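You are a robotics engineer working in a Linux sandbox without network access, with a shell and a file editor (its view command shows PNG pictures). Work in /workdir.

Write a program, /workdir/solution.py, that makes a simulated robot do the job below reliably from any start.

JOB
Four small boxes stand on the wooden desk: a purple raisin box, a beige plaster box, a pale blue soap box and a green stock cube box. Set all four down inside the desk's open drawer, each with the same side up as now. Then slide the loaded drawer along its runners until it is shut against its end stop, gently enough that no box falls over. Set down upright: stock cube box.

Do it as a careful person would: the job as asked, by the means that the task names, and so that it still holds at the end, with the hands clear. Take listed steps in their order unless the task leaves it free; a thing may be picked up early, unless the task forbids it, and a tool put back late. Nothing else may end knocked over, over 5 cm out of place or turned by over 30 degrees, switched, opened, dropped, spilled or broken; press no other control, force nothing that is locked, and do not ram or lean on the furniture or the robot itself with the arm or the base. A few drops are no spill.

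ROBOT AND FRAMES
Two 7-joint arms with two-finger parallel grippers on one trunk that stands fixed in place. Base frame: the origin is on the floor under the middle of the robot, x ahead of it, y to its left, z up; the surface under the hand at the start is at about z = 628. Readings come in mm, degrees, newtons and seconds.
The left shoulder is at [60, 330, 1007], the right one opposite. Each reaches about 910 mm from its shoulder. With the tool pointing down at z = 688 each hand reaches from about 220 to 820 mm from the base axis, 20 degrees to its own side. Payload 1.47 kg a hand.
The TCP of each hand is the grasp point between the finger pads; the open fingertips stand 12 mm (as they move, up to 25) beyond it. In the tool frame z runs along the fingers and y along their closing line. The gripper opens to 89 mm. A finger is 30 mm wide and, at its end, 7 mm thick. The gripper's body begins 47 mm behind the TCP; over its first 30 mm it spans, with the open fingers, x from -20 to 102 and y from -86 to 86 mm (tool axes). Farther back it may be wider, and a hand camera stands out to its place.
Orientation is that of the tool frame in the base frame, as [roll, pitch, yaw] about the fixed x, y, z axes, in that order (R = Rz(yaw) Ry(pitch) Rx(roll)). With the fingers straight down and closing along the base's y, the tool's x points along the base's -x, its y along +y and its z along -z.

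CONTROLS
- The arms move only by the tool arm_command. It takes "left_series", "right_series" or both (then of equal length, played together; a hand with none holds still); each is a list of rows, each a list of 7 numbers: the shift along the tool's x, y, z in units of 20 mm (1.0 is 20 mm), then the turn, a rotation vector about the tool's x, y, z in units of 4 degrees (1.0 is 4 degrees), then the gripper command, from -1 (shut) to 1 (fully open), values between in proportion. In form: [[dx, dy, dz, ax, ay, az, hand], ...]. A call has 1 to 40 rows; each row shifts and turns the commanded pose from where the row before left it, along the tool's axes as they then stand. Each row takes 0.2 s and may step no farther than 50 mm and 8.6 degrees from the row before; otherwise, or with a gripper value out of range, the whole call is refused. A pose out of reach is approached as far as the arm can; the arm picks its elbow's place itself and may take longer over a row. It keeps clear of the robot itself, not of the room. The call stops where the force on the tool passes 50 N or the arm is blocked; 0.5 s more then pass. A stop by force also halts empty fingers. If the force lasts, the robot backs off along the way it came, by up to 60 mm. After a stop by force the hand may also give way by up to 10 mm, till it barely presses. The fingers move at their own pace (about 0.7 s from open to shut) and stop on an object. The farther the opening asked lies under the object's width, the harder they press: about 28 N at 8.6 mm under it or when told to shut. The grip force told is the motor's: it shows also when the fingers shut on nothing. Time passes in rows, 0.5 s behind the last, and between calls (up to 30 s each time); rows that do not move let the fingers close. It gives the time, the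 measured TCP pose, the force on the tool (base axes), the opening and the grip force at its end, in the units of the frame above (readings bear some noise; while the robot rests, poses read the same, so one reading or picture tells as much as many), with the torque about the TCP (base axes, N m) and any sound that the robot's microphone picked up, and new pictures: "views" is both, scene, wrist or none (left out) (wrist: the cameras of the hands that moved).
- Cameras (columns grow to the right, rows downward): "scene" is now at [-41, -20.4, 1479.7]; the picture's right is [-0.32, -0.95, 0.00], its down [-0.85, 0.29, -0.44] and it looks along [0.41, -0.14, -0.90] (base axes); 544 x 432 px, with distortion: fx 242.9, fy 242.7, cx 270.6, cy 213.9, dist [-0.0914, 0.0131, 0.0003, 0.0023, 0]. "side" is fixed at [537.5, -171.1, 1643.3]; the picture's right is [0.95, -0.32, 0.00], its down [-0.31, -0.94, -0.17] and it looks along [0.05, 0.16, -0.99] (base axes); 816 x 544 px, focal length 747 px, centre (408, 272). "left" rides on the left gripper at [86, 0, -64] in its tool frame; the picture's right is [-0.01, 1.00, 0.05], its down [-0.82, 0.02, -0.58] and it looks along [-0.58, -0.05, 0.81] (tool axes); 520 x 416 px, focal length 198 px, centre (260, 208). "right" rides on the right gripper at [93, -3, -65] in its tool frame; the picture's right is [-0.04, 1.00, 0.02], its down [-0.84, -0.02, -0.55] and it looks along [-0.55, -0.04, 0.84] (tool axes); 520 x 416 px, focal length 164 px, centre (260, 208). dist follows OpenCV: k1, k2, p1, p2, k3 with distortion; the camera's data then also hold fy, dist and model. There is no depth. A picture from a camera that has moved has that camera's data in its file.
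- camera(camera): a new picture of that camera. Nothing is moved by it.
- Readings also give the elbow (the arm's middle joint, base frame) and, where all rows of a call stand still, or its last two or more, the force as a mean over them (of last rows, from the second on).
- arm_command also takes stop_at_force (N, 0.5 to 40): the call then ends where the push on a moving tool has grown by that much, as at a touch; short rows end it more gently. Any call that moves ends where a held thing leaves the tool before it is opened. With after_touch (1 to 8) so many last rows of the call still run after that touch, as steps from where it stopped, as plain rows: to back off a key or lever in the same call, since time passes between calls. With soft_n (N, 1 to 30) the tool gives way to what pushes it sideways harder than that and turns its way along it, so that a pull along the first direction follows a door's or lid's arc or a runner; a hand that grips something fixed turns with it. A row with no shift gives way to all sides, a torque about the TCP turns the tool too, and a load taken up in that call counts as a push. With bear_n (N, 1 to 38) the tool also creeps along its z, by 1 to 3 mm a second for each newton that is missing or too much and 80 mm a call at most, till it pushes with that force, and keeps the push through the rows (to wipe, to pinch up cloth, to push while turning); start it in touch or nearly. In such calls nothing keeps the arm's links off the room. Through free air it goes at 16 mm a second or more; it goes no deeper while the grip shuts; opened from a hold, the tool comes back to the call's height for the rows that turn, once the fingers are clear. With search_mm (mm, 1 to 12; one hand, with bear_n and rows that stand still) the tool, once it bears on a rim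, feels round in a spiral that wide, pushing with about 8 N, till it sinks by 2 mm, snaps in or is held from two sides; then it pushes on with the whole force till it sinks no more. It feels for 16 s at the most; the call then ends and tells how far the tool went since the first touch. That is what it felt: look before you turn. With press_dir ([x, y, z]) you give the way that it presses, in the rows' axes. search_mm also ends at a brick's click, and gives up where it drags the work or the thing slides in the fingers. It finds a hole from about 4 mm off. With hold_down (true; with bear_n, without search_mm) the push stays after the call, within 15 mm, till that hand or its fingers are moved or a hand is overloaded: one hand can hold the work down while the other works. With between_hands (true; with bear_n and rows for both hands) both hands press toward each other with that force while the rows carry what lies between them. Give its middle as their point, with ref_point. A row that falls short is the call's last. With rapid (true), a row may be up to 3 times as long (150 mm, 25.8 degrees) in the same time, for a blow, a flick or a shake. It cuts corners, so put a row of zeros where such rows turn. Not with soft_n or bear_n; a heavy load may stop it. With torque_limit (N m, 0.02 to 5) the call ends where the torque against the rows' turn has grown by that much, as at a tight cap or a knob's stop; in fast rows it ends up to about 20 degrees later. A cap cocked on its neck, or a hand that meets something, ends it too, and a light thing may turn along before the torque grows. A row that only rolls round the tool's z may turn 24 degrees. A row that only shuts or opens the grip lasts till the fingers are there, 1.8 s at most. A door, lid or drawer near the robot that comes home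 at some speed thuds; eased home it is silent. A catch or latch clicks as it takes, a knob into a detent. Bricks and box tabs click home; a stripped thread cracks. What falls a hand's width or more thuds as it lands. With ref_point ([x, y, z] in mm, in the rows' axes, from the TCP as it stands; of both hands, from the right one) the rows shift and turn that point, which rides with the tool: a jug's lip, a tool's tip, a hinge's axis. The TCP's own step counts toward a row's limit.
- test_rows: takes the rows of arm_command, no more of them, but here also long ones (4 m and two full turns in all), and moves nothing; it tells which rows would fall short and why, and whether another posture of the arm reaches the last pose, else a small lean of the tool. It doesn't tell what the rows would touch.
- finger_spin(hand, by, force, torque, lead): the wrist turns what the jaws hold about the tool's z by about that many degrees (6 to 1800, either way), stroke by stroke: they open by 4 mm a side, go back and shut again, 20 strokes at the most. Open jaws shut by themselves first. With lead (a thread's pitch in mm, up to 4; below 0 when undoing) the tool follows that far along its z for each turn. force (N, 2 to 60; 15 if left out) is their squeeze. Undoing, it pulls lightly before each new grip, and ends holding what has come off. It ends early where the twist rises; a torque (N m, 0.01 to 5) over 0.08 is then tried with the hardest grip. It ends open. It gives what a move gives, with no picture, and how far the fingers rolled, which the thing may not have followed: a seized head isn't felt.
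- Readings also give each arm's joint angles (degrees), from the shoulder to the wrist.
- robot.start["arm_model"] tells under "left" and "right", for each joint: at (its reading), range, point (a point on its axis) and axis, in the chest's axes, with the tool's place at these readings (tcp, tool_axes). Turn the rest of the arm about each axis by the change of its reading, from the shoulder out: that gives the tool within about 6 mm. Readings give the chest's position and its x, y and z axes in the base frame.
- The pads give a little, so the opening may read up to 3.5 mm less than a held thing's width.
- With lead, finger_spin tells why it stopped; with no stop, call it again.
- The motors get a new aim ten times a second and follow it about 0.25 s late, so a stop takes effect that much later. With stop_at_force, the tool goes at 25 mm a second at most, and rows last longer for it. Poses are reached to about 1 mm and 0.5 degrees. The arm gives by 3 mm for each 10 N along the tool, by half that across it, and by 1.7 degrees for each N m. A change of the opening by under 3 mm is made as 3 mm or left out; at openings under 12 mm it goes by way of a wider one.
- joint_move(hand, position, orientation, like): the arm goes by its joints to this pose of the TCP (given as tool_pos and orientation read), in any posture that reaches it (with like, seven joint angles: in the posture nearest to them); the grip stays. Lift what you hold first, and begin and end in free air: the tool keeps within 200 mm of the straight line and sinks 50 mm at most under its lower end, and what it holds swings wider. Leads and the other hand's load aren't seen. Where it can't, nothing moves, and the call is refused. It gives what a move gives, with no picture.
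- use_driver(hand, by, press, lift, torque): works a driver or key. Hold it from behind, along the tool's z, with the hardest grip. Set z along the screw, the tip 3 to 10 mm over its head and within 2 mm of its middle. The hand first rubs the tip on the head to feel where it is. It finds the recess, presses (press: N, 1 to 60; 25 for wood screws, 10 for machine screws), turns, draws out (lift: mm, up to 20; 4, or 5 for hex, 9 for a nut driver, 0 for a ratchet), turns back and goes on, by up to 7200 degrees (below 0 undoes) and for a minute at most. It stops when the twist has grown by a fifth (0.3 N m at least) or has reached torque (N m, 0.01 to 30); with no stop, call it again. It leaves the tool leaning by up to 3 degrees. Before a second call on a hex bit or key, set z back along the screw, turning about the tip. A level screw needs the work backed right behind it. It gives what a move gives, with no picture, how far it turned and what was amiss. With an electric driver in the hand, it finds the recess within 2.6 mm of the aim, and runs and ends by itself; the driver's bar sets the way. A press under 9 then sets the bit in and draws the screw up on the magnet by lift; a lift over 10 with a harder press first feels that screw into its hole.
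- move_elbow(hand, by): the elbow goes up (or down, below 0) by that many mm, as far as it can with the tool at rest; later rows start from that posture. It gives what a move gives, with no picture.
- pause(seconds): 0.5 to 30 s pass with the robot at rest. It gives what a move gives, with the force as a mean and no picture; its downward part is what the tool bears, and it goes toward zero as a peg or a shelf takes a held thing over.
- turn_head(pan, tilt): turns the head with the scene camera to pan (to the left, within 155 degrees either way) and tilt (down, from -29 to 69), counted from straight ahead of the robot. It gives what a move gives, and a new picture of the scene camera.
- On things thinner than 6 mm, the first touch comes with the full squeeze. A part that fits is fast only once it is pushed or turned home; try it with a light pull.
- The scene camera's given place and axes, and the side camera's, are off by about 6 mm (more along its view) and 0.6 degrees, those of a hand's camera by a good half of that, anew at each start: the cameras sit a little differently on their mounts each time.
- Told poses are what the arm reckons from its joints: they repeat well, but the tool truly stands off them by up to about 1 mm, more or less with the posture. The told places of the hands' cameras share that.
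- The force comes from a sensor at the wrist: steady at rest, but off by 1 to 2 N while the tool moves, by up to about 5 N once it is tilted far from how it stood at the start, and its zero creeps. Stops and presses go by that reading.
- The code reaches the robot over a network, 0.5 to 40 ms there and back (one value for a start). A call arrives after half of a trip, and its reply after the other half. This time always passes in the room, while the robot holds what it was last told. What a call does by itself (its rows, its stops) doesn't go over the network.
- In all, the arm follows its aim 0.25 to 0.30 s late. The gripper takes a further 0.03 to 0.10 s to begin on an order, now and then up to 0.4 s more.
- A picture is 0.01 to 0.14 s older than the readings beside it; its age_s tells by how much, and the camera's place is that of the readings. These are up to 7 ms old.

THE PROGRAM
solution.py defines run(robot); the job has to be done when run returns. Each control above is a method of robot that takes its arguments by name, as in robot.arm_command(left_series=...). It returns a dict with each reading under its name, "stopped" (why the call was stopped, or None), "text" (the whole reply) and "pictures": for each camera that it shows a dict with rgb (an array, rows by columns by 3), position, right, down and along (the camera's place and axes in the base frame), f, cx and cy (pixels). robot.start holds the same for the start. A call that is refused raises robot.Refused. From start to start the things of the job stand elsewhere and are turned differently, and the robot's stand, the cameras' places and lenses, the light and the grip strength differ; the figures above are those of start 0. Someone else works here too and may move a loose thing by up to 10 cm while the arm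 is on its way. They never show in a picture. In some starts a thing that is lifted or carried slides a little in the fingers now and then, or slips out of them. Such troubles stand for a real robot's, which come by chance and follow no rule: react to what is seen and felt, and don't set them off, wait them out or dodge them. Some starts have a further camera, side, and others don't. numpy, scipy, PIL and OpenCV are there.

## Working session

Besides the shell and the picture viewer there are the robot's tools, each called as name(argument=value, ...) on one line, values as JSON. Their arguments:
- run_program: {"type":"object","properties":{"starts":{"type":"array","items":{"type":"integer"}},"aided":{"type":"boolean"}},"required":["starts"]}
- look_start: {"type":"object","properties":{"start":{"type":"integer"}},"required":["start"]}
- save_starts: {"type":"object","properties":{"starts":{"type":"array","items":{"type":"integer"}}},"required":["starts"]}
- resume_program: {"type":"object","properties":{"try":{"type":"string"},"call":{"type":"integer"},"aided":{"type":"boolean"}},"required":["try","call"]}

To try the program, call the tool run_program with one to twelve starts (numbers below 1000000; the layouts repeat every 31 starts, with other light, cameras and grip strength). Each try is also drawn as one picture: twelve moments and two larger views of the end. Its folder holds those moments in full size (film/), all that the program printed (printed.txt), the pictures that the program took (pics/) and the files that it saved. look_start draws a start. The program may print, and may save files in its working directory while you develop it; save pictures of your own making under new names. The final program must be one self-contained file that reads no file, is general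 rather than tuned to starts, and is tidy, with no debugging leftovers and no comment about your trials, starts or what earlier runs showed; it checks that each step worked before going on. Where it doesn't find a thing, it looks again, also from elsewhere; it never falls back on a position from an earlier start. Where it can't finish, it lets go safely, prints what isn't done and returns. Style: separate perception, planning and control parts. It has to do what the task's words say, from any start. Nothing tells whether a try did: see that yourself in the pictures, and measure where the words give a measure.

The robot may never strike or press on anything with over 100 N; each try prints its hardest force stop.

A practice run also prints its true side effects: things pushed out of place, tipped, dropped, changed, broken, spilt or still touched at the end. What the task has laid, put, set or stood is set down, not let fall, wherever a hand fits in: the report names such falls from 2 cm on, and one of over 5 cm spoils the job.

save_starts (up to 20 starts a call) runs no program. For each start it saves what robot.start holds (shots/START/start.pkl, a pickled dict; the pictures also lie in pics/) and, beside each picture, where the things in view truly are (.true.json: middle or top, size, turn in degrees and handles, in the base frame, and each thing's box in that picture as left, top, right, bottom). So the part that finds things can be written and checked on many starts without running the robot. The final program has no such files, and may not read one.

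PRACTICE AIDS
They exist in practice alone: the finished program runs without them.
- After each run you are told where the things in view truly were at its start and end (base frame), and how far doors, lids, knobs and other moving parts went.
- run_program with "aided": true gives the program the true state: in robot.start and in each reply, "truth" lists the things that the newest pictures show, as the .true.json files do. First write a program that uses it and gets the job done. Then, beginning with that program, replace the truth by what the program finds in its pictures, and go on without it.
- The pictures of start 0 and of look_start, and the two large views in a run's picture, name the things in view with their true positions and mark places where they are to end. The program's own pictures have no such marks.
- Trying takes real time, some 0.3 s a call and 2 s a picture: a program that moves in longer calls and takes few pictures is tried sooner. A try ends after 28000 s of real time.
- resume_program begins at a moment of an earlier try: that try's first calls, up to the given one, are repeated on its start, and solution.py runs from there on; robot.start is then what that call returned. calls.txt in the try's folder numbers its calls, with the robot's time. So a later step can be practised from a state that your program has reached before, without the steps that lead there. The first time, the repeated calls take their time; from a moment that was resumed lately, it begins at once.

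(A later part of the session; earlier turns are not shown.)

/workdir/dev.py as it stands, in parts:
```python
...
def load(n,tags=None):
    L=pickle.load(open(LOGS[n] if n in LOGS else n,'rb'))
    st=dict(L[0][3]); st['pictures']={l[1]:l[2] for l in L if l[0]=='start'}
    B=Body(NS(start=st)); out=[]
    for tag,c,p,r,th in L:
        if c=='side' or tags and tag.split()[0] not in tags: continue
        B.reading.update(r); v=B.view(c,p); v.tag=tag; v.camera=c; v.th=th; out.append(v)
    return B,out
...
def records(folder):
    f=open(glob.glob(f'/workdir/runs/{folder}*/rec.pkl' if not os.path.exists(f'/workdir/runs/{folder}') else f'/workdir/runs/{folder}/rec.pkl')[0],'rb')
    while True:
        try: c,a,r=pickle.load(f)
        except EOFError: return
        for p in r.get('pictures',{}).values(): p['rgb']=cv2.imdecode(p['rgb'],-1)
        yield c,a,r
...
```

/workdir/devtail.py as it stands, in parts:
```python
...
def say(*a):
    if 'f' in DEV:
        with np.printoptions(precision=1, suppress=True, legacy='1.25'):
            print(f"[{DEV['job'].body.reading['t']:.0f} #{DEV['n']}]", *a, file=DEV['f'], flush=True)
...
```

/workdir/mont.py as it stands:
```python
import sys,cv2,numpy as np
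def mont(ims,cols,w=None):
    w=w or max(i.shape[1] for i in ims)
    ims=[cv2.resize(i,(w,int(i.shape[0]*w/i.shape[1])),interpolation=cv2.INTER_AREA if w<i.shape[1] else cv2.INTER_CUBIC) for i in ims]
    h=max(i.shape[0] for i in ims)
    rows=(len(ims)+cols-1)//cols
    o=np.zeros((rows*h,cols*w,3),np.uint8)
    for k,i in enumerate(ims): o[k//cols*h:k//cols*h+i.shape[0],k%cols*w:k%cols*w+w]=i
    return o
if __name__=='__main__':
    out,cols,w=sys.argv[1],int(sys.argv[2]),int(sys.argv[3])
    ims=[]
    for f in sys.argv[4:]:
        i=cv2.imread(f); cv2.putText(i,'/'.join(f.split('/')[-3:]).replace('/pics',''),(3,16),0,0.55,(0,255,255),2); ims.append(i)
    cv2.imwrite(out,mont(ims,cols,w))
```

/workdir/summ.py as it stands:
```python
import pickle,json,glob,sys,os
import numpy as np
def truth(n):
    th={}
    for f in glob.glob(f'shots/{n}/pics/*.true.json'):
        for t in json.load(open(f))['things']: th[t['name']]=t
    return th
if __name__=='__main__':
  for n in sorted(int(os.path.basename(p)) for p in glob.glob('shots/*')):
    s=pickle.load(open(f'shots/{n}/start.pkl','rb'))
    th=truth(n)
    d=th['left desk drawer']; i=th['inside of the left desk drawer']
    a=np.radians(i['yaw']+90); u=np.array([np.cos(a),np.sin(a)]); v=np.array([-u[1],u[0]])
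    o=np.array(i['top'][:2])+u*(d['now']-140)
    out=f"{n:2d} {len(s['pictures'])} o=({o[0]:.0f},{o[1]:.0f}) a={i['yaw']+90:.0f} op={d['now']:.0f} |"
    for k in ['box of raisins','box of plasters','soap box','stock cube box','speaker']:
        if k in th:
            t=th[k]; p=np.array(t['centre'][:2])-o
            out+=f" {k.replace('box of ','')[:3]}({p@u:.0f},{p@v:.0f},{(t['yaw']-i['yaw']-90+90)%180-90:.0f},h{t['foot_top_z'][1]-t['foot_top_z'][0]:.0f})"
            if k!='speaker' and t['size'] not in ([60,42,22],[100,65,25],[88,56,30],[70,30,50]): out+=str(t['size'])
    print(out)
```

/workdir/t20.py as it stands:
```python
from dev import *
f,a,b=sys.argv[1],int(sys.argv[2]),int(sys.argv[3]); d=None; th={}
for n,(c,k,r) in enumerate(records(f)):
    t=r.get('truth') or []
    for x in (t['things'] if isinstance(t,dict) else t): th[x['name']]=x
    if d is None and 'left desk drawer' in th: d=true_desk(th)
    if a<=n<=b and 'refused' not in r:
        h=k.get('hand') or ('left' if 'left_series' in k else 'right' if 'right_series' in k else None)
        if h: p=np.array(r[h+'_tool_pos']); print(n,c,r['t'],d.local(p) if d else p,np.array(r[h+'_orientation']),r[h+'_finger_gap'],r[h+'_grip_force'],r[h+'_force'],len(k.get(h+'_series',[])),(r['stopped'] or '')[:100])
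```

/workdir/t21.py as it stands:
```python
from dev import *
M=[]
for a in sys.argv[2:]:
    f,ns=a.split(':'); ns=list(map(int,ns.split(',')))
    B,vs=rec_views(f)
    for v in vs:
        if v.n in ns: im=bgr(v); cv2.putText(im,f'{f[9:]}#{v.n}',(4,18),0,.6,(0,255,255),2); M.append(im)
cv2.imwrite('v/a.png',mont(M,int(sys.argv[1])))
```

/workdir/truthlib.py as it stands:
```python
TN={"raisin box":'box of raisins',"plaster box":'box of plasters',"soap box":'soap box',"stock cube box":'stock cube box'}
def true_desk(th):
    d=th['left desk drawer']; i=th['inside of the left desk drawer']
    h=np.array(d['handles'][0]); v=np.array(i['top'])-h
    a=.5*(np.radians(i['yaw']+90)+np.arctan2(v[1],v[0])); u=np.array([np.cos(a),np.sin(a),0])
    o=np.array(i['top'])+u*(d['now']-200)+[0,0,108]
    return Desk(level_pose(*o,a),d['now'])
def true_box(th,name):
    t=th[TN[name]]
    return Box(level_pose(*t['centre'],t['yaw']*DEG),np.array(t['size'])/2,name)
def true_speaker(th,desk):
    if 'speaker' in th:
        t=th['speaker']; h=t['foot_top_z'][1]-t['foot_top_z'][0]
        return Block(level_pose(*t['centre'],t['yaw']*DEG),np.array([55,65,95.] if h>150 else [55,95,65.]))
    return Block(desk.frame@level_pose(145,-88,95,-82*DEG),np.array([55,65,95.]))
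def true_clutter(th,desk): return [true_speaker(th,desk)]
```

run_program(starts=[136,137,138,139,140,141,142,143,144,145,148,154], aided=true)

```text
start 136: the program ran to its end; ended at 368 s after 268 calls; force stops 0; side effects: none; picture: runs/009_start136/film.png
truly, at the start (base frame, mm): box of raisins middle [714.0, 206.0, 746.0], turned 33.0 degrees; inside of the left desk drawer top [633.0, -31.0, 627.0], turned -86.0 degrees; box of plasters middle [881.0, 59.0, 747.0], turned 175.0 degrees; soap box middle [712.0, 53.0, 750.0], turned 102.0 degrees; stock cube box middle [866.0, 210.0, 760.0], turned 35.0 degrees; left desk drawer middle [624.0, -32.0, 641.0], slid to 247.2 (shut 0.0, open 300.0)
truly, at the end (base frame, mm): box of raisins middle [565.0, -137.0, 638.0], turned 4.0 degrees; inside of the left desk drawer top [633.0, -31.0, 627.0], turned -86.0 degrees; box of plasters middle [881.0, 59.0, 747.0], turned 175.0 degrees; soap box middle [570.0, -23.0, 642.0], turned 94.0 degrees; stock cube box middle [571.0, 75.0, 652.0], turned 94.0 degrees; left desk drawer middle [624.0, -32.0, 641.0], slid to 247.1 (shut 0.0, open 300.0)
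truly, parts that move: left desk drawer slides from 0 (shut) to 300 (open) mm: 247.2 at the start, 247.1 to 247.2 on the way, 247.1 at the end
Looking again, as the raisin box does not show where it was expected.
Giving up, as not all boxes could be stored.
Not done: the plaster box is not right side up in the drawer; the drawer is not shut.

start 137: the program ran to its end; ended at 251 s after 144 calls; force stops 0; side effects: none; picture: runs/009_start137/film.png
truly, at the start (base frame, mm): box of raisins middle [829.0, -52.0, 751.0], turned -159.0 degrees; inside of the left desk drawer top [578.0, -78.0, 632.0], turned -92.0 degrees; box of plasters middle [711.0, 21.0, 752.0], turned -2.0 degrees; soap box middle [698.0, -88.0, 755.0], turned -2.0 degrees; stock cube box middle [757.0, 132.0, 765.0], turned 83.0 degrees; left desk drawer middle [570.0, -77.0, 647.0], slid to 255.3 (shut 0.0, open 300.0); speaker middle [783.0, -173.0, 835.0], turned -87.0 degrees; storage box lid middle [785.0, -366.0, 896.0], turned -92.0 degrees
truly, at the end (base frame, mm): box of raisins middle [849.0, -109.0, 643.0], turned 178.0 degrees; box of plasters middle [783.0, -219.0, 644.0], turned -92.0 degrees; soap box middle [791.0, 52.0, 647.0], turned 88.0 degrees; stock cube box middle [720.0, -176.0, 657.0], turned 88.0 degrees; left desk drawer middle [825.0, -85.0, 647.0], slid to -0.0 (shut 0.0, open 300.0)
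truly, parts that move: left desk drawer slides from 0 (shut) to 300 (open) mm: 255.3 at the start, -0 to 255.3 on the way, -0 at the end; right desk drawer slides from 0 (shut) to 300 (open) mm: -0 at the start, -0 to -0 on the way, -0 at the end
All four boxes are in the shut drawer.

start 138: the program ran to its end; ended at 235 s after 141 calls; force stops 0; side effects: none; picture: runs/009_start138/film.png
truly, at the start (base frame, mm): box of raisins middle [670.0, 185.0, 751.0], turned 27.0 degrees; inside of the left desk drawer top [769.0, -14.0, 632.0], turned -48.0 degrees; box of plasters middle [907.0, 271.0, 752.0], turned -139.0 degrees; soap box middle [813.0, 17.0, 755.0], turned -46.0 degrees; stock cube box middle [797.0, 168.0, 765.0], turned 13.0 degrees; left desk drawer middle [763.0, -20.0, 647.0], slid to 224.6 (shut 0.0, open 300.0)
truly, at the end (base frame, mm): box of raisins middle [614.0, 55.0, 643.0], turned -48.0 degrees; inside of the left desk drawer top [769.0, -14.0, 632.0], turned -48.0 degrees; box of plasters middle [694.0, 249.0, 752.0], turned -133.0 degrees; soap box middle [739.0, -49.0, 647.0], turned -4.0 degrees; stock cube box middle [642.0, -24.0, 657.0], turned -48.0 degrees; left desk drawer middle [763.0, -20.0, 647.0], slid to 224.6 (shut 0.0, open 300.0)
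truly, parts that move: left desk drawer slides from 0 (shut) to 300 (open) mm: 224.6 at the start, 224.6 to 224.6 on the way, 224.6 at the end
Looking again, as no box can be gripped.
Looking again, as no box can be gripped.
Looking again, as no box can be gripped.
Giving up, as not all boxes could be stored.
Not done: the plaster box is not right side up in the drawer; the drawer is not shut.

start 139: the program ran to its end; ended at 333 s after 202 calls; force stops 0; side effects: stock box broken; picture: runs/009_start139/film.png
truly, at the start (base frame, mm): box of raisins middle [430.0, 594.0, 755.0], turned -30.0 degrees; inside of the left desk drawer top [483.0, 319.0, 636.0], turned -43.0 degrees; box of plasters middle [665.0, 602.0, 756.0], turned -71.0 degrees; soap box middle [585.0, 417.0, 759.0], turned 47.0 degrees; stock cube box middle [564.0, 556.0, 769.0], turned 109.0 degrees; left desk drawer middle [478.0, 313.0, 651.0], slid to 275.6 (shut 0.0, open 300.0); speaker middle [698.0, 420.0, 839.0], turned -35.0 degrees
truly, at the end (base frame, mm): box of raisins middle [766.0, 404.0, 647.0], turned -43.0 degrees; box of plasters middle [645.0, 506.0, 648.0], turned -43.0 degrees; soap box middle [563.0, 595.0, 651.0], turned -43.0 degrees; stock cube box middle [660.0, 398.0, 661.0], turned 47.0 degrees; left desk drawer middle [667.0, 514.0, 651.0], slid to -0.0 (shut 0.0, open 300.0)
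truly, parts that move: left desk drawer slides from 0 (shut) to 300 (open) mm: 275.6 at the start, -0 to 275.6 on the way, -0 at the end; right desk drawer slides from 0 (shut) to 300 (open) mm: -0 at the start, -0 to -0 on the way, -0 at the end
Looking again, as the stock cube box slipped out of the fingers.
Looking again, as the fingers met something on their way round the raisin box.
Looking again, as the stock cube box does not show where it was expected.
All four boxes are in the shut drawer.

start 140: the program ran to its end; ended at 223 s after 130 calls; force stops 0; side effects: none; picture: runs/009_start140/film.png
truly, at the start (base frame, mm): box of raisins middle [675.0, 184.0, 743.0], turned -35.0 degrees; inside of the left desk drawer top [609.0, -58.0, 624.0], turned -89.0 degrees; box of plasters middle [723.0, 45.0, 744.0], turned -139.0 degrees; soap box middle [703.0, -64.0, 747.0], turned 1.0 degrees; stock cube box middle [844.0, 40.0, 757.0], turned -119.0 degrees; left desk drawer middle [601.0, -58.0, 638.0], slid to 228.5 (shut 0.0, open 300.0); storage box lid middle [800.0, -338.0, 888.0], turned -89.0 degrees
truly, at the end (base frame, mm): box of raisins middle [772.0, -34.0, 635.0], turned -90.0 degrees; box of plasters middle [786.0, 67.0, 636.0], turned -134.0 degrees; soap box middle [751.0, -142.0, 639.0], turned -120.0 degrees; stock cube box middle [837.0, -138.0, 649.0], turned -90.0 degrees; left desk drawer middle [830.0, -56.0, 638.0], slid to -0.0 (shut 0.0, open 300.0)
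truly, parts that move: left desk drawer slides from 0 (shut) to 300 (open) mm: 228.5 at the start, -0 to 228.5 on the way, -0 at the end; right desk drawer slides from 0 (shut) to 300 (open) mm: -0 at the start, -0 to -0 on the way, -0 at the end
All four boxes are in the shut drawer.

start 141: the program ran to its end; ended at 376 s after 240 calls; force stops 0; side effects: raisins pack tipped; stock box broken; picture: runs/009_start141/film.png
truly, at the start (base frame, mm): box of raisins middle [370.0, 600.0, 753.0], turned 113.0 degrees; inside of the left desk drawer top [482.0, 343.0, 634.0], turned -42.0 degrees; box of plasters middle [514.0, 554.0, 755.0], turned -74.0 degrees; soap box middle [590.0, 453.0, 757.0], turned 48.0 degrees; stock cube box middle [570.0, 660.0, 767.0], turned -179.0 degrees; left desk drawer middle [476.0, 337.0, 649.0], slid to 288.6 (shut 0.0, open 300.0); speaker middle [703.0, 459.0, 837.0], turned -34.0 degrees
truly, at the end (base frame, mm): box of raisins middle [551.0, 672.0, 655.0], turned 48.0 degrees; box of plasters middle [734.0, 437.0, 647.0], turned -42.0 degrees; soap box middle [727.0, 559.0, 649.0], turned 48.0 degrees; stock cube box middle [575.0, 515.0, 659.0], turned 48.0 degrees; left desk drawer middle [669.0, 552.0, 649.0], slid to -0.0 (shut 0.0, open 300.0)
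truly, parts that move: left desk drawer slides from 0 (shut) to 300 (open) mm: 288.6 at the start, -0 to 288.6 on the way, -0 at the end
Looking again, as the raisin box does not show where it was expected.
Looking again, as the stock cube box slipped out of the fingers.
Looking again, as the stock cube box does not show where it was expected.
Looking again, as the stock cube box does not show where it was expected.
All four boxes are in the shut drawer.

start 142: the program ran to its end; ended at 302 s after 173 calls; force stops 0; side effects: none; picture: runs/009_start142/film.png
truly, at the start (base frame, mm): box of raisins middle [762.0, 133.0, 755.0], turned -90.0 degrees; inside of the left desk drawer top [484.0, -101.0, 636.0], turned -95.0 degrees; box of plasters middle [618.0, 12.0, 756.0], turned -26.0 degrees; soap box middle [571.0, -84.0, 759.0], turned 175.0 degrees; stock cube box middle [782.0, 30.0, 769.0], turned -146.0 degrees; left desk drawer middle [475.0, -101.0, 650.0], slid to 235.1 (shut 0.0, open 300.0); speaker middle [646.0, -200.0, 839.0], turned -92.0 degrees; storage box lid middle [652.0, -400.0, 900.0], turned -95.0 degrees; storage box middle [652.0, -400.0, 819.0], turned -95.0 degrees
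truly, at the end (base frame, mm): box of raisins middle [631.0, -260.0, 647.0], turned -110.0 degrees; box of plasters middle [682.0, -98.0, 648.0], turned -35.0 degrees; soap box middle [626.0, -174.0, 651.0], turned 175.0 degrees; stock cube box middle [669.0, 14.0, 661.0], turned -95.0 degrees; left desk drawer middle [709.0, -122.0, 650.0], slid to -0.0 (shut 0.0, open 300.0); storage box lid middle [652.0, -400.0, 900.0], turned -95.0 degrees; speaker middle [646.0, -200.0, 839.0], turned -92.0 degrees; storage box middle [652.0, -400.0, 819.0], turned -95.0 degrees
truly, parts that move: left desk drawer slides from 0 (shut) to 300 (open) mm: 235.1 at the start, -0 to 235.1 on the way, -0 at the end; right desk drawer slides from 0 (shut) to 300 (open) mm: -0 at the start, -0 to -0 on the way, -0 at the end
Looking again, as the stock cube box does not show where it was expected.
All four boxes are in the shut drawer.

start 143: the program ran to its end; ended at 243 s after 146 calls; force stops 0; side effects: none; picture: runs/009_start143/film.png
truly, at the start (base frame, mm): box of raisins middle [579.0, -84.0, 743.0], turned -80.0 degrees; inside of the left desk drawer top [426.0, -164.0, 624.0], turned -94.0 degrees; box of plasters middle [737.0, 14.0, 745.0], turned -53.0 degrees; soap box middle [567.0, -181.0, 747.0], turned -4.0 degrees; stock cube box middle [709.0, -128.0, 757.0], turned -162.0 degrees; left desk drawer middle [418.0, -163.0, 639.0], slid to 277.0 (shut 0.0, open 300.0); speaker middle [645.0, -268.0, 827.0], turned -90.0 degrees; storage box lid middle [642.0, -462.0, 888.0], turned -94.0 degrees; storage box middle [642.0, -462.0, 807.0], turned -94.0 degrees
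truly, at the end (base frame, mm): box of raisins middle [416.0, -20.0, 635.0], turned -94.0 degrees; inside of the left desk drawer top [426.0, -164.0, 624.0], turned -94.0 degrees; box of plasters middle [391.0, -184.0, 637.0], turned -95.0 degrees; soap box middle [394.0, -298.0, 639.0], turned -95.0 degrees; stock cube box middle [334.0, -68.0, 649.0], turned 176.0 degrees; left desk drawer middle [418.0, -163.0, 639.0], slid to 277.0 (shut 0.0, open 300.0); storage box lid middle [642.0, -462.0, 888.0], turned -94.0 degrees
truly, parts that move: left desk drawer slides from 0 (shut) to 300 (open) mm: 277 at the start, 277 to 277 on the way, 277 at the end; right desk drawer slides from 0 (shut) to 300 (open) mm: -0 at the start, -0 to -0 on the way, -0 at the end
Looking again, as the raisin box slipped out of the fingers.
Giving up, as the drawer's face is out of reach.
Not done: the drawer is not shut.

start 144: the program ran to its end; ended at 235 s after 123 calls; force stops 0; side effects: none; picture: runs/009_start144/film.png
truly, at the start (base frame, mm): box of raisins middle [612.0, 77.0, 755.0], turned -69.0 degrees; inside of the left desk drawer top [558.0, -113.0, 636.0], turned -89.0 degrees; box of plasters middle [772.0, -43.0, 757.0], turned -118.0 degrees; soap box middle [664.0, -52.0, 759.0], turned -99.0 degrees; stock cube box middle [710.0, 112.0, 769.0], turned -169.0 degrees; left desk drawer middle [550.0, -113.0, 651.0], slid to 200.0 (shut 0.0, open 300.0); storage box lid middle [723.0, -392.0, 900.0], turned -89.0 degrees; speaker middle [707.0, -193.0, 839.0], turned -82.0 degrees; storage box middle [723.0, -392.0, 819.0], turned -89.0 degrees; sealed water cup middle [948.0, -475.0, 911.0], turned -89.0 degrees
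truly, at the end (base frame, mm): box of raisins middle [651.0, -50.0, 647.0], turned -179.0 degrees; box of plasters middle [673.0, -140.0, 649.0], turned -14.0 degrees; soap box middle [680.0, -247.0, 651.0], turned -119.0 degrees; stock cube box middle [658.0, 18.0, 661.0], turned -179.0 degrees; left desk drawer middle [750.0, -110.0, 651.0], slid to -0.0 (shut 0.0, open 300.0)
truly, parts that move: left desk drawer slides from 0 (shut) to 300 (open) mm: 200 at the start, -0 to 200 on the way, -0 at the end; right desk drawer slides from 0 (shut) to 300 (open) mm: -0 at the start, -0 to -0 on the way, -0 at the end
All four boxes are in the shut drawer.

start 145: the program ran to its end; ended at 273 s after 154 calls; force stops 0; side effects: none; picture: runs/009_start145/film.png
truly, at the start (base frame, mm): box of raisins middle [893.0, -71.0, 757.0], turned -160.0 degrees; inside of the left desk drawer top [798.0, -286.0, 638.0], turned -49.0 degrees; box of plasters middle [826.0, -146.0, 759.0], turned 135.0 degrees; soap box middle [877.0, -227.0, 761.0], turned 41.0 degrees; stock cube box middle [766.0, -49.0, 771.0], turned 49.0 degrees; left desk drawer middle [792.0, -291.0, 653.0], slid to 232.9 (shut 0.0, open 300.0)
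truly, at the end (base frame, mm): box of raisins middle [972.0, -153.0, 649.0], turned 176.0 degrees; box of plasters middle [1003.0, -265.0, 651.0], turned 131.0 degrees; soap box middle [863.0, -128.0, 653.0], turned 42.0 degrees; stock cube box middle [835.0, -60.0, 663.0], turned 131.0 degrees; left desk drawer middle [968.0, -138.0, 653.0], slid to -0.0 (shut 0.0, open 300.0); living room door lever middle [370.0, 607.0, 1027.0], turned to -0.0 degrees (shut 0.0, open 40.0)
truly, parts that move: left desk drawer slides from 0 (shut) to 300 (open) mm: 232.9 at the start, -0 to 232.9 on the way, -0 at the end; living room door lever turns from 0 (shut) to 40 (open) degrees: -0 at the start, -0 to -0 on the way, -0 at the end
Looking again, as the stock cube box does not show where it was expected.
All four boxes are in the shut drawer.

start 148: the program ran to its end; ended at 143 s after 95 calls; force stops 0; side effects: none; picture: runs/009_start148/film.png
truly, at the start (base frame, mm): box of raisins middle [683.0, 85.0, 755.0], turned -88.0 degrees; inside of the left desk drawer top [503.0, -116.0, 636.0], turned -90.0 degrees; box of plasters middle [776.0, 83.0, 756.0], turned 72.0 degrees; soap box middle [625.0, -123.0, 759.0], turned 0.0 degrees; stock cube box middle [728.0, -84.0, 769.0], turned -78.0 degrees; left desk drawer middle [495.0, -116.0, 650.0], slid to 256.3 (shut 0.0, open 300.0); speaker middle [705.0, -202.0, 809.0], turned -82.0 degrees; storage box lid middle [720.0, -397.0, 900.0], turned -90.0 degrees; storage box middle [720.0, -397.0, 819.0], turned -90.0 degrees
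truly, at the end (base frame, mm): box of raisins middle [421.0, -4.0, 647.0], turned 0.0 degrees; inside of the left desk drawer top [503.0, -116.0, 636.0], turned -90.0 degrees; box of plasters middle [681.0, 35.0, 756.0], turned 74.0 degrees; soap box middle [625.0, -123.0, 759.0], turned 0.0 degrees; stock cube box middle [728.0, -84.0, 769.0], turned -78.0 degrees; left desk drawer middle [495.0, -116.0, 650.0], slid to 256.3 (shut 0.0, open 300.0); storage box lid middle [720.0, -397.0, 900.0], turned -90.0 degrees
truly, parts that move: left desk drawer slides from 0 (shut) to 300 (open) mm: 256.3 at the start, 256.3 to 256.3 on the way, 256.3 at the end
Looking again, as no box can be gripped.
Looking again, as no box can be gripped.
Looking again, as no box can be gripped.
Giving up, as not all boxes could be stored.
Not done: the plaster box is not right side up in the drawer; the soap box is not right side up in the drawer; the stock cube box is not right side up in the drawer; the drawer is not shut.

start 154: the program ran to its end; ended at 275 s after 146 calls; force stops 0; side effects: none; picture: runs/009_start154/film.png
truly, at the start (base frame, mm): box of raisins middle [673.0, -40.0, 760.0], turned 69.0 degrees; inside of the left desk drawer top [765.0, -211.0, 641.0], turned -45.0 degrees; box of plasters middle [845.0, 115.0, 762.0], turned 26.0 degrees; soap box middle [816.0, -170.0, 764.0], turned 45.0 degrees; stock cube box middle [769.0, -87.0, 774.0], turned 45.0 degrees; left desk drawer middle [759.0, -217.0, 656.0], slid to 200.0 (shut 0.0, open 300.0)
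truly, at the end (base frame, mm): box of raisins middle [822.0, -141.0, 652.0], turned -135.0 degrees; box of plasters middle [908.0, -159.0, 654.0], turned -15.0 degrees; soap box middle [781.0, -73.0, 656.0], turned 45.0 degrees; stock cube box middle [936.0, -239.0, 666.0], turned 45.0 degrees; left desk drawer middle [900.0, -76.0, 656.0], slid to -0.0 (shut 0.0, open 300.0); living room door lever middle [253.0, 627.0, 1030.0], turned to -0.0 degrees (shut 0.0, open 40.0)
truly, parts that move: left desk drawer slides from 0 (shut) to 300 (open) mm: 200 at the start, -0 to 200 on the way, -0 at the end; living room door lever turns from 0 (shut) to 40 (open) degrees: -0 at the start, -0 to -0 on the way, -0 at the end; right desk drawer slides from 0 (shut) to 300 (open) mm: -0 at the start, -0 to -0 on the way, -0 at the end
All four boxes are in the shut drawer.
```

```bash
cd /workdir && rm -rf src_r9; cp -r src src_r9; for s in 139 141; do echo == $s; cut -c1-170 runs/009_start$s/say.txt | grep -v " off "; done
```

```text
== 139
[18 #14] found raisin box False 0.86 74 [ 87.4 228.9  11. ] [60.  42.5 22. ] 0
[18 #14] found plaster box False 0.89 80 [253.6  62.8  12.4] [99.6 65.5 24.9] 0
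[18 #14] found soap box False 0.82 99 [64.2 -5.6 15. ] [88.7 56.4 30. ] 0
[18 #14] found stock cube box False 0.78 64 [150.7 104.6  24.8] [69.6 29.6 49.6] 0
[18 #14]   err rai 2.0/-1 pla 2.4/-0 soa 1.9/-0 sto 1.8/-1
[18 #14] plan stock cube box left cost 0.0 tilt 0 room 16.0 gap 62 
[26 #17] confirm stock cube box 0.73 44 2.7
[26 #17]   err sto 1.1/-1
[34 #22] confirm stock cube box 0.78 46 1.2
[34 #22]   err sto 0.9/-1
[36 #23] grip 25.3 29.6 15.2 [ 0.2 -0.3  0.3]
[40 #25] STOP arm_command stopped in row 8 (left hand): the held thing left the tool; the commanded pose is now the measured one
[40 #25] TROUBLE the stock cube box slipped out of the fingers
[61 #45] found stock cube box False 0.81 193 [114.4 105.1  24.6] [68.6 28.2 49.2] 0
[61 #45] side stock cube box [0. 0. 1.] [([0, 0, -1], -0.03), ([0, 0, -1], -0.14), ([0, 0, 1], 0.04), ([0, 0, 1], 0.25)]
[61 #45]   err rai 0.6/-0 pla 0.8/-0 soa 1.0/-0 sto 0.5/-1
[61 #45] plan plaster box left cost 0.0 tilt 0 room 11.8 gap 89 
[73 #51] confirm plaster box 0.64 42 1.4
[73 #51]   err pla 0.6/-0
[79 #56] confirm plaster box 0.44 52 1.6
[79 #56]   err pla 0.5/-0
[82 #57] grip 62.5 65.2 17.4 [-1.2 -0.5  3.4]
[93 #61]   held [ 0.3  0.  -3.8] 0
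[98 #63] set 4.0 [ 0.2 -0.1  0.6] 62.5
[103 #68] confirm plaster box 0.86 42 3.4
[103 #68]   err pla 2.3/-0
[103 #68] plan raisin box left cost 0.0 tilt 0 room 16.0 gap 75 
[109 #71] confirm raisin box 0.98 42 0.6
[109 #71]   err rai 0.7/-0
[119 #77] TROUBLE the fingers met something on their way round the raisin box
[130 #88] found raisin box False 0.68 68 [ 30.6 229.2  11.1] [59.9 42.7 22.1] 0
[130 #88] side raisin box [0. 0. 1.] [([0, 0, -1], -0.02), ([0, 0, -1], 0.0), ([0, 0, 1], 0.57), ([0, 0, 1], 0.17)]
[130 #88]   err soa 1.0/-0 sto 0.5/-1 pla 2.5/-0 rai 1.4/0
[130 #88] plan raisin box left cost 0.0 tilt 0 room 16.0 gap 75 
[136 #91] confirm raisin box 1.0 42 0.9
[136 #91]   err rai 0.8/0
[143 #96] confirm raisin box 1.0 48 1.0
[143 #96]   err rai 0.5/0
[145 #97] grip 41.1 42.7 27.1 [ 0.1 -0.7  3.2]
[156 #101]   held [ 0.5 -0.5 -1.8] 0
[160 #103] set 6.3 [ 0.3 -0.2  0.5] 40.7
[166 #108] confirm raisin box 1.0 42 1.2
[166 #108]   err rai 1.3/-1
[166 #108] plan stock cube box left cost 0.0 tilt 0 room 16.0 gap 60 
[174 #113] confirm stock cube box 0.66 44 2.6
[174 #113]   err sto 0.5/-1
[182 #118] confirm stock cube box 0.61 41 5.2
[182 #118]   err sto 0.6/-1
[184 #119] grip 24.9 27.9 21.4 [0.3 0.  0.4]
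[195 #123]   held [ 0.1 -0.4 -0.9] 0
[199 #125] set 6.4 [ 0.1 -0.3  0.9] 24.9
[204 #130] confirm stock cube box 1.0 44 7.1
[204 #130]   err sto 1.5/-0
[204 #130] TROUBLE the stock cube box does not show where it was expected
[229 #151] found stock cube box False 0.76 201 [-173.6  -74.6  -83.3] [69.8 28.4 48.7] 0
[229 #151] side stock cube box [0. 0. 1.] [([0, 0, -1], -0.21), ([0, 0, -1], -0.03), ([0, 0, 1], 0.32), ([0, 0, 1], 0.59)]
[229 #151]   err soa 0.7/-0 pla 1.2/-0 rai 0.9/-1 sto 0.9/1
[229 #151] plan soap box left cost 0.9 tilt 21 room 7.9 gap 73 
[236 #154] confirm soap box 1.0 50 0.6
[236 #154]   err soa 0.7/-0
[244 #159] confirm soap box 0.98 43 1.1
[244 #159]   err soa 0.7/-0
[246 #160] grip 56.1 56.2 27.7 [-1.  -1.   0.7]
[265 #165]   held [ 0.8 -0.3  0.4] 0
[270 #167] set -0.7 [ 0.  -0.6  0.1] 56.1
[275 #172] confirm soap box 1.0 18 0.9
[275 #172]   err soa 1.7/-1
[289 #183]   err pla 1.3/-0 rai 1.0/-1 sto 1.0/1 soa 1.7/-0
[298 #188] stroke left 0.0 1.8 [  0.8   0.   -0.6 -10.7 -51.8 -67.8]
[313 #192] pushed 13.0 12.4
[318 #193] end 1.5 1.0 True False
[322 #194] end 1.5 1.9 True False
[330 #199] opening seen 12.0 True
== 141
[21 #15] found raisin box False 0.45 71 [ 17.7 257.4  20.9] [60.4 21.8 41.7] 0
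[21 #15] found plaster box False 0.74 102 [ 85.8 117.7  12.5] [100.   64.9  25. ] 0
[21 #15] found soap box False 0.9 126 [60.6 -6.4 15. ] [87.8 56.2 30. ] 0
[21 #15] found stock cube box False 0.93 72 [201.4 145.8  24.9] [69.1 29.5 49.7] 0
[21 #15]   err rai 11.9/-3 pla 0.7/-0 soa 0.5/0 sto 0.5/0
[21 #15] plan raisin box left cost 0.0 tilt 0 room 16.0 gap 54 
[31 #18] confirm raisin box 0.48 44 2.5
[31 #18]   err rai 12.5/-1
[31 #18] TROUBLE the raisin box does not show where it was expected
[54 #37] found raisin box False 0.78 120 [ 24.1 255.6  11. ] [59.7 42.  22. ] 0
[54 #37] side raisin box [ 0. -1.  0.] [([0, 1, 0], -0.22), ([0, -1, 0], -0.07), ([0, 1, 0], -0.29), ([0, -1, 0], 0.0)]
[54 #37]   err pla 0.4/0 soa 0.9/0 sto 0.9/0 rai 0.6/0
[54 #37] plan plaster box left cost 0.0 tilt 0 room 11.9 gap 89 
[66 #41] confirm plaster box 1.0 42 0.9
[66 #41]   err pla 0.4/-0
[72 #46] confirm plaster box 0.87 53 0.6
[72 #46]   err pla 0.5/-0
[74 #47] grip 62.0 65.0 16.8 [-0.3  0.   2.9]
[86 #51]   held [-0.2  0.  -1. ] 1
[91 #53] set 2.0 [ 0.  -0.3  0.3] 62.0
[96 #58] confirm plaster box 0.95 42 5.4
[96 #58]   err pla 3.7/0
[96 #58] plan stock cube box left cost 0.0 tilt 0 room 16.0 gap 61 
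[102 #63] confirm stock cube box 0.67 45 1.0
[102 #63]   err sto 0.9/0
[110 #68] confirm stock cube box 0.85 54 1.9
[110 #68]   err sto 0.9/0
[113 #69] grip 24.8 29.3 14.6 [-0.1  0.2  0.4]
[116 #71] STOP arm_command stopped in row 7 (left hand): the held thing left the tool; the commanded pose is now the measured one
[116 #71] TROUBLE the stock cube box slipped out of the fingers
[138 #91] found stock cube box False 0.89 233 [171.6 135.1  24.7] [68.7 27.1 49.1] 0
[138 #91] side stock cube box [0. 0. 1.] [([0, 0, -1], -0.04), ([0, 0, -1], -0.2), ([0, 0, 1], 0.08), ([0, 0, 1], 0.36)]
[138 #91]   err soa 0.8/0 rai 0.4/0 pla 1.2/-0 sto 0.6/1
[138 #91] plan stock cube box left cost 0.0 tilt 0 room 16.0 gap 59 
[144 #95] confirm stock cube box 0.49 45 4.4
[144 #95]   err sto 0.6/1
[144 #95] TROUBLE the stock cube box does not show where it was expected
[166 #115] found stock cube box False 0.87 223 [171.4 135.4  24.8] [68.2 27.2 49.3] 0
[166 #115] side stock cube box [0. 0. 1.] [([0, 0, -1], -0.14), ([0, 0, -1], -0.06), ([0, 0, 1], 0.31), ([0, 0, 1], 0.09)]
[166 #115]   err soa 0.7/0 rai 0.5/-0 pla 4.2/-0 sto 0.5/0
[166 #115] plan stock cube box left cost 0.0 tilt 0 room 16.0 gap 59 
[172 #118] confirm stock cube box 0.49 45 4.0
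[172 #118]   err sto 0.5/0
[180 #123] confirm stock cube box 0.0 53 2.3
[180 #123]   err sto 67.2/4
[185 #126] TROUBLE the stock cube box does not show where it was expected
[207 #147] found stock cube box False 0.87 231 [145.4  72.7  24.7] [68.6 27.4 49.1] 0
[207 #147] side stock cube box [0. 0. 1.] [([0, 0, -1], -0.15), ([0, 0, -1], -0.02), ([0, 0, 1], 0.38), ([0, 0, 1], 0.08)]
[207 #147]   err soa 0.6/0 rai 0.5/-0 pla 4.2/-0 sto 0.6/-1
[207 #147] plan stock cube box left cost 0.0 tilt 0 room 16.0 gap 59 
[215 #151] confirm stock cube box 0.85 46 2.3
[215 #151]   err sto 0.6/-1
[223 #156] confirm stock cube box 0.96 54 2.6
[223 #156]   err sto 0.7/-0
[225 #157] grip 24.5 27.4 20.9 [-0.6 -0.5  0.2]
[235 #161]   held [-0.1  0.6 -5.9] 0
[239 #163] set 7.1 [-0.5 -0.4  0.3] 24.5
[245 #168] confirm stock cube box 0.5 44 3.1
[245 #168]   err sto 2.1/-0
[245 #168] plan soap box left cost 0.9 tilt 14 room 8.9 gap 88 
[252 #171] confirm soap box 1.0 48 0.8
[252 #171]   err soa 0.6/0
[259 #176] confirm soap box 1.0 54 1.4
[259 #176]   err soa 0.6/0
[261 #177] grip 56.1 55.7 25.4 [-0.3  0.   0.3]
[272 #181]   held [ 0.6  0.1 -1. ] 0
[276 #183] set 1.9 [-0.6 -0.4 -0.1] 56.1
[282 #188] confirm soap box 1.0 44 1.3
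[282 #188]   err soa 1.2/0
[282 #188] plan raisin box left cost 1.7 tilt 21 room 14.3 gap 89 rolls
[289 #191] confirm raisin box 1.0 45 0.1
[289 #191]   err rai 0.5/-0
[296 #196] confirm raisin box 0.92 52 0.7
[296 #196]   err rai 0.4/-0
[299 #197] grip 58.9 60.2 26.9 [-0.4 -0.1  0.8]
[299 #197] carry by joints
[307 #203]   held [-0.8  0.8 -0.6] 90
[314 #205] set 1.2 [-0.8  0.2  1. ] 58.9
[320 #210] confirm raisin box 0.79 42 1.3
[320 #210]   err rai 1.2/-1 TILT90
[331 #221]   err pla 4.0/-0 sto 2.4/-0 soa 0.7/0 rai 1.1/-0 TILT90
[340 #226] stroke left 0.0 1.8 [  0.8   0.   -0.6 -10.7 -51.8 -68.1]
[356 #230] pushed 13.2 12.0
[360 #231] end 4.4 0.8 True False
[365 #232] end 4.7 1.7 True False
[372 #237] opening seen 12.0 True
```

```bash
cd /workdir && cat > t26.py <<'E'
import glob,re,sys
for f in sorted(glob.glob(f'runs/{sys.argv[1]}*/say.txt')):
    o={}
    for l in open(f):
        w=l.split()
        if w[2]=='plan': n=w[3][:3]
        if w[2]=='grip': o.setdefault(n,[]).append(f'{w[3]}/{w[4]}/{w[5]}')
    print(f[5:17],' | '.join(f'{k} '+' '.join(v) for k,v in sorted(o.items(),reverse=True)))
E
python t26.py 00; python t20.py 009_start139 22 27;  python t20.py 009_start141 68 73; python - <<'E'
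from dev import *
for f,ns in (('009_start139',(23,25,119)),):
    for n,(c,k,r) in enumerate(records(f)):
        if n in ns: print(n,r['text'][:600]); 
        if n in (22,45,130):
            t=r.get('truth'); print([x for x in (t['things'] if isinstance(t,dict) else t) if 'stock' in x['name']])
E
```

```text
005_start12/ 
005_start13/ 
005_start14/ 
005_start17/ 
005_start19/ 
005_start24/ 
005_start25/ 
005_start3/s 
005_start8/s 
005_start9/s 
006_start14/ sto 27.2/29.7/22.6 | soa 56.0/56.1/27.3 | rai 41.2/41.5/26.6 | pla 61.6/64.0/15.8
006_start19/ sto 28.2/29.5/17.6 | soa 56.0/55.6/19.3 | rai 41.3/42.4/17.6 | pla 63.7/64.9/17.6
006_start26/ sto 28.1/29.9/19.0 | soa 56.1/56.7/21.4 | rai 41.2/42.4/20.3 | pla 57.1/65.4/0.4 63.7/65.2/16.5
007_start100 sto 26.0/29.5/22.9 | soa 56.0/55.5/25.1 | rai 41.2/41.7/27.5 | pla 62.4/64.4/24.4
007_start101 sto 26.8/29.3/17.0 | soa 55.9/55.3/18.2 | rai 60.3/60.3/17.0 | pla 62.9/64.4/17.4
007_start102 sto 27.2/29.7/13.7 | soa 56.0/55.8/18.0 | rai 41.2/42.3/21.2 | pla 63.6/65.0/18.8
007_start103 sto 26.2/29.2/23.0 | soa 56.0/57.5/27.5 | rai 41.3/41.5/27.2 | pla 61.6/63.7/23.0
007_start104 sto 27.6/29.4/16.8 | soa 56.1/56.3/23.6 | rai 41.2/42.2/20.8 | pla 63.5/65.4/17.0
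007_start93/ sto 27.2/29.3/20.3 | soa 56.1/55.5/25.4 | rai 41.1/41.9/27.6 | pla 61.5/64.4/15.3
007_start94/ sto 27.5/29.8/20.7 | soa 56.0/56.2/21.2 | rai 41.3/42.3/21.0 | pla 63.7/65.2/21.0
007_start95/ sto 26.8/29.7/22.1 | soa 56.0/56.9/25.5 | rai 41.2/43.0/24.8 | pla 63.2/64.8/24.2
007_start96/ sto 28.1/29.4/21.9 | soa 55.9/56.2/23.0 | rai 41.1/41.8/27.0 | pla 63.6/64.4/21.5
007_start97/ sto 27.9/29.6/18.6 47.1/49.2/14.3 | soa 56.1/56.5/18.3 | rai 41.1/41.5/22.0 | pla 63.6/65.3/16.4
007_start98/ sto 28.1/29.3/26.6 | soa 56.0/56.4/23.1 | rai 41.6/41.9/27.1 | pla 64.1/64.9/21.7
007_start99/ sto 27.3/29.8/24.6 | soa 56.1/57.1/28.1 | rai 41.1/42.7/27.0 | pla 62.4/63.7/24.8
008_start108 sto 26.7/29.4/24.4 46.1/50.0/16.4 65.2/69.3/17.0 | soa 56.0/56.3/23.7 56.0/56.3/23.6 | rai 41.2/42.6/27.0 41.2/41.8/27.1 | pla 63.6/65.3/26.5 63.6/63.7/26.8
008_start121 sto 27.1/28.8/23.6 65.5/69.0/18.8 | soa 55.9/56.8/26.0 55.9/56.3/25.5 | rai 59.3/61.5/24.6 58.8/59.9/25.0 | pla 63.1/64.0/24.0 70.1/65.0/25.8 69.6/65.0/26.6 66.7/65.0/26.2 49.9/59.4/0.1 49.9/59.4/0.3
009_start136 sto 25.9/29.4/16.2 | soa 56.2/56.0/22.1 | rai 41.0/42.0/26.8
009_start137 sto 65.5/68.5/15.7 | soa 55.9/56.3/25.1 | rai 41.2/41.5/24.2 | pla 62.4/64.0/18.6
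009_start138 sto 27.9/29.7/25.4 | soa 56.0/56.4/26.5 | rai 41.2/41.6/21.3
009_start139 sto 25.3/29.6/15.2 24.9/27.9/21.4 | soa 56.1/56.2/27.7 | rai 41.1/42.7/27.1 | pla 62.5/65.2/17.4
009_start140 sto 65.5/69.2/15.8 | soa 55.9/56.0/22.9 | rai 41.2/41.9/26.8 | pla 62.4/64.2/24.6
009_start141 sto 24.8/29.3/14.6 24.5/27.4/20.9 | soa 56.1/55.7/25.4 | rai 58.9/60.2/26.9 | pla 62.0/65.0/16.8
009_start142 sto 27.3/29.2/25.9 | soa 56.0/56.0/23.4 | rai 41.3/42.2/26.8 | pla 63.3/64.7/26.5
009_start143 sto 26.4/29.3/21.0 | soa 56.4/57.1/24.3 | rai 41.2/42.9/24.2 41.2/43.0/24.1 | pla 63.2/65.5/21.0
009_start144 sto 26.5/29.5/16.8 | soa 55.9/56.2/22.9 | rai 41.2/42.3/27.1 | pla 63.9/64.9/24.0
009_start145 sto 28.1/29.5/20.4 | soa 58.3/55.8/26.2 | rai 41.2/42.3/19.9 | pla 63.5/64.3/20.3
009_start148 rai 41.2/41.9/27.4
009_start154 sto 28.1/29.3/21.0 | soa 55.9/55.6/23.9 | rai 41.0/41.7/24.7 | pla 63.5/65.1/17.4
23 arm_command 36.1 [153.3 102.6  44.5] [-179.8    0.2  108.2] 25.3 15.2 [0.2, -0.3, 0.3] 2 
24 arm_command 37.9 [153.  102.4  91.7] [-179.7    0.2  108.2] 25.3 15.6 [0.1, -0.2, -0.9] 5 
25 arm_command 40.0 [103.1 103.5  91.7] [-179.9    0.2  120.6] 19.1 0.2 [-0.1, -0.3, 0.2] 21 stopped in row 8 (left hand): the held thing left the tool; the commanded pose is now the measured o
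26 arm_command 41.6 [102.9 103.5  91.4] [-179.9    0.2  120.6] 88.9 0.0 [0.1, -0.4, 0.0] 2 
27 joint_move 43.0 [ 27.1  91.3 251.4] [168.1 -19.6 102.2] 88.9 0.1 [-1.0, -0.7, 0.5] 0 
69 arm_command 112.6 [204.5 145.5  42.3] [179.8   0.5   1.4] 24.8 14.6 [-0.1, 0.2, 0.4] 2 
70 arm_command 114.2 [204.3 146.1  78.8] [179.8   0.5   1.4] 24.8 14.3 [-0.2, -0.1, -1.2] 4 
71 arm_command 116.0 [147.  125.9  79. ] [-180.     0.2    1.4] 19.2 0.1 [-0.5, 0.1, 0.0] 21 stopped in row 7 (left hand): the held thing left the tool; the commanded pose is now the measured o
72 arm_command 117.6 [146.9 126.   78.6] [179.9   0.3   1.4] 88.7 0.2 [-0.5, 0.0, 0.1] 2 
73 joint_move 119.4 [ 10.5 175.7 237.2] [171.4 -29.3   2.8] 88.7 0.1 [-0.2, -0.1, 0.0] 0 
[{'name': 'stock cube box', 'centre': [564.0, 556.0, 769.0], 'size': [70.0, 30.0, 50.0], 'yaw': 109.0, 'tilt': 0, 'foot_top_z': [744.0, 794.0]}]
23 t: 36.1
left_tool_pos: [564.5, 556.2, 788.5]
left_orientation: [-179.8, 0.2, 108.2]
left_force: [0.2, -0.3, 0.3]
left_mean force: [0.26, -0.28, 0.39]
left_torque: [0.04, 0.01, -0.01]
left_finger_gap: 25.3
left_grip_force: 15.2
left_joint angles: [-23.1, 29.5, -1.2, 108.1, 1.1, 42.7, 83.3]
left_elbow: [234.0, 405.9, 1236.1]
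right_tool_pos: [278.3, -481.6, 1072.4]
right_orientation: [-179.9, 0.0, 55.0]
right_force: [0.0, -0.1, -0.1]
right_mean force: [0.09, -0.07, 0.12]
right_torque: [0.03, 0.01, 0.0]
right_finger_gap: 88.9
right_grip_force: 0.1
right_joint angles: [-33.0, -41.8, -1.1, 134.9, -0
25 t: 40.0
left_tool_pos: [529.6, 520.2, 835.7]
left_orientation: [-179.9, 0.2, 120.6]
left_force: [-0.1, -0.3, 0.2]
left_torque: [0.05, -0.01, -0.01]
left_finger_gap: 19.1
left_grip_force: 0.2
left_joint angles: [-19.0, 16.9, -3.3, 118.5, 1.6, 44.6, 97.3]
left_elbow: [186.9, 377.0, 1272.0]
right_tool_pos: [278.3, -481.6, 1072.4]
right_orientation: [-179.9, 0.0, 55.0]
right_force: [0.2, -0.1, 0.2]
right_torque: [0.01, 0.04, -0.01]
right_finger_gap: 88.9
right_grip_force: 0.1
right_joint angles: [-33.0, -41.8, -1.1, 134.9, -0.7, 87.0, -88.9]
right_elbow: [-70.8, -245.9, 1260.1]
left joints allow a
[{'name': 'stock cube box', 'centre': [539.0, 531.0, 769.0], 'size': [70.0, 30.0, 50.0], 'yaw': 117.0, 'tilt': 0, 'foot_top_z': [744.0, 794.0]}]
119 t: 183.9
left_tool_pos: [538.8, 530.4, 787.2]
left_orientation: [179.6, -0.4, 116.4]
left_force: [0.3, 0.0, 0.4]
left_mean force: [0.16, -0.07, 0.5]
left_torque: [0.0, -0.01, 0.0]
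left_finger_gap: 24.9
left_grip_force: 21.4
left_joint angles: [-22.9, 24.1, 0.3, 117.3, -0.9, 38.3, 94.5]
left_elbow: [215.1, 394.8, 1253.0]
right_tool_pos: [278.3, -481.6, 1072.4]
right_orientation: [-179.9, 0.0, 55.0]
right_force: [-0.1, 0.5, -0.1]
right_mean force: [-0.12, 0.34, 0.03]
right_torque: [-0.07, -0.01, -0.01]
right_finger_gap: 88.9
right_grip_force: 0.2
right_joint angles: [-32.9, -41.8, -1.3, 134.9, -
[{'name': 'stock cube box', 'centre': [471.0, 198.0, 661.0], 'size': [70.0, 30.0, 50.0], 'yaw': 47.0, 'tilt': 0, 'foot_top_z': [636.0, 686.0]}]
```

```bash
cd /workdir && python t21.py 3 009_start139:22,118,130 009_start141:68,156,168
```

```text
(no output)
```

View /workdir/v/a.png

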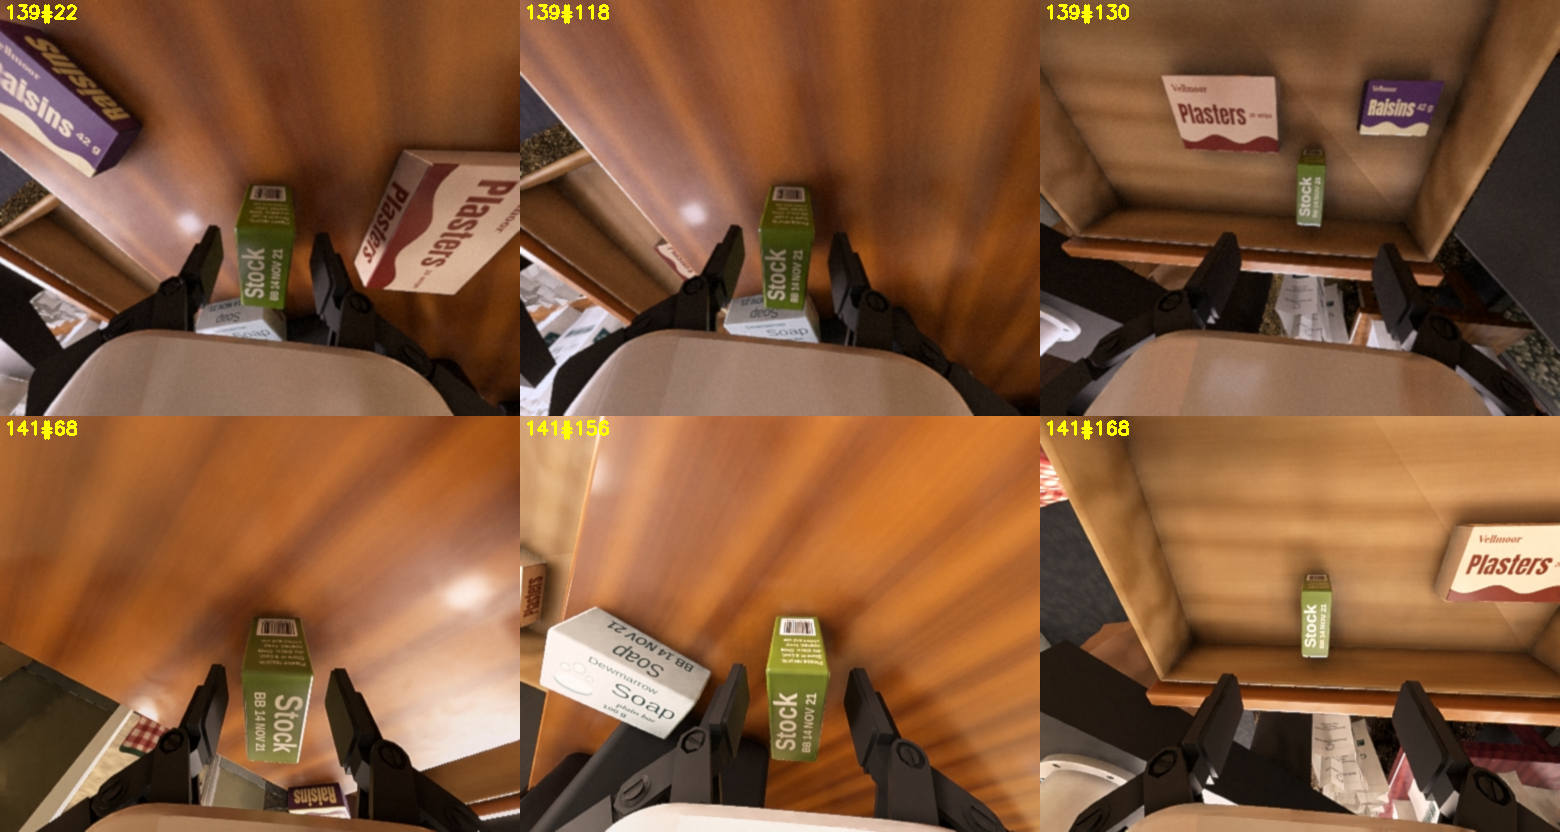

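```bash
cd /workdir && cat > solution.py <<'E'
import numpy as np
def run(robot):
    h='left'
    def g(v,n=2):
        r=robot.arm_command(left_series=[[0]*6+[2*v/88.8-1]]*n)
        return f"{v}:{r['left_finger_gap']}/{r['left_grip_force']}"
    print(*[g(v) for v in (50,40,36,40,36,45,36,33,36,33)])
    for deep in (29,28,27,26,25,24,23,22,21,20):
        print(*[g(v) for v in (38,33,deep,deep,38,33,27)])
E
python - <<'E'
import pickle,glob,numpy as np
for f in sorted(glob.glob('runs/009*/rec.pkl')):
    F=open(f,'rb'); o=[]; last=88.8
    while True:
        try: c,a,r=pickle.load(F)
        except EOFError: break
        for h in ('left','right'):
            s=a.get(h+'_series')
            if s and 'refused' not in r:
                v=(s[-1][6]+1)/2*88.8
                if abs(v-last)>.1 and v<88 and r[h+'_grip_force']<2: o.append(f"{'+' if v>last else '-'}{v:.0f}:{r[h+'_finger_gap']-v:.1f}")
                last=v
    print(f[5:17],*o)
E
```

```text
009_start136 +68:0.4 -74:0.2 +54:-0.0 -61:0.5 +41:0.4
009_start137 +76:-0.4 +68:0.1 +81:0.3 -12:-0.5 -73:0.5 +53:-0.3
009_start138 -74:0.4 +54:-0.0 -62:-0.1 +42:-0.5 +68:-0.0 -12:0.0 -12:0.3
009_start139 -62:0.4 +77:0.5 -75:-0.2 -75:-0.3 +55:0.5 -60:0.2 +40:0.6 -73:-0.4 +68:0.2
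009_start140 -74:0.1 +54:0.1 +76:0.1 +68:0.4 +81:-0.1
009_start141 +77:-0.1 -61:-0.5 -59:-0.4 -59:0.7 +39:0.3 -88:1.0 +68:-0.4 +72:0.6
009_start142 +77:0.6 -80:0.1 +68:0.2 -61:0.4 -61:-0.3 +41:0.4 -74:-0.4 +54:-0.3
009_start143 -75:-0.2 -75:-0.3 +55:0.2 -61:-0.5 +41:-0.4 -81:0.4 +69:0.0 +78:-0.0
009_start144 -66:0.4 +54:-0.2 -73:-0.3 +68:0.1 -61:0.6 +41:0.6 +77:0.4
009_start145 -62:0.3 -61:0.4 +41:-0.3 -74:0.6 +54:0.1 +76:0.6 -88:0.6 +68:-0.1
009_start148 -66:0.2 +54:0.4 -12:-0.5
009_start154 -74:0.4 +54:-0.5 -61:0.6 +41:-0.3 -73:0.4 +68:-0.3 -12:0.2 +77:-0.3
```

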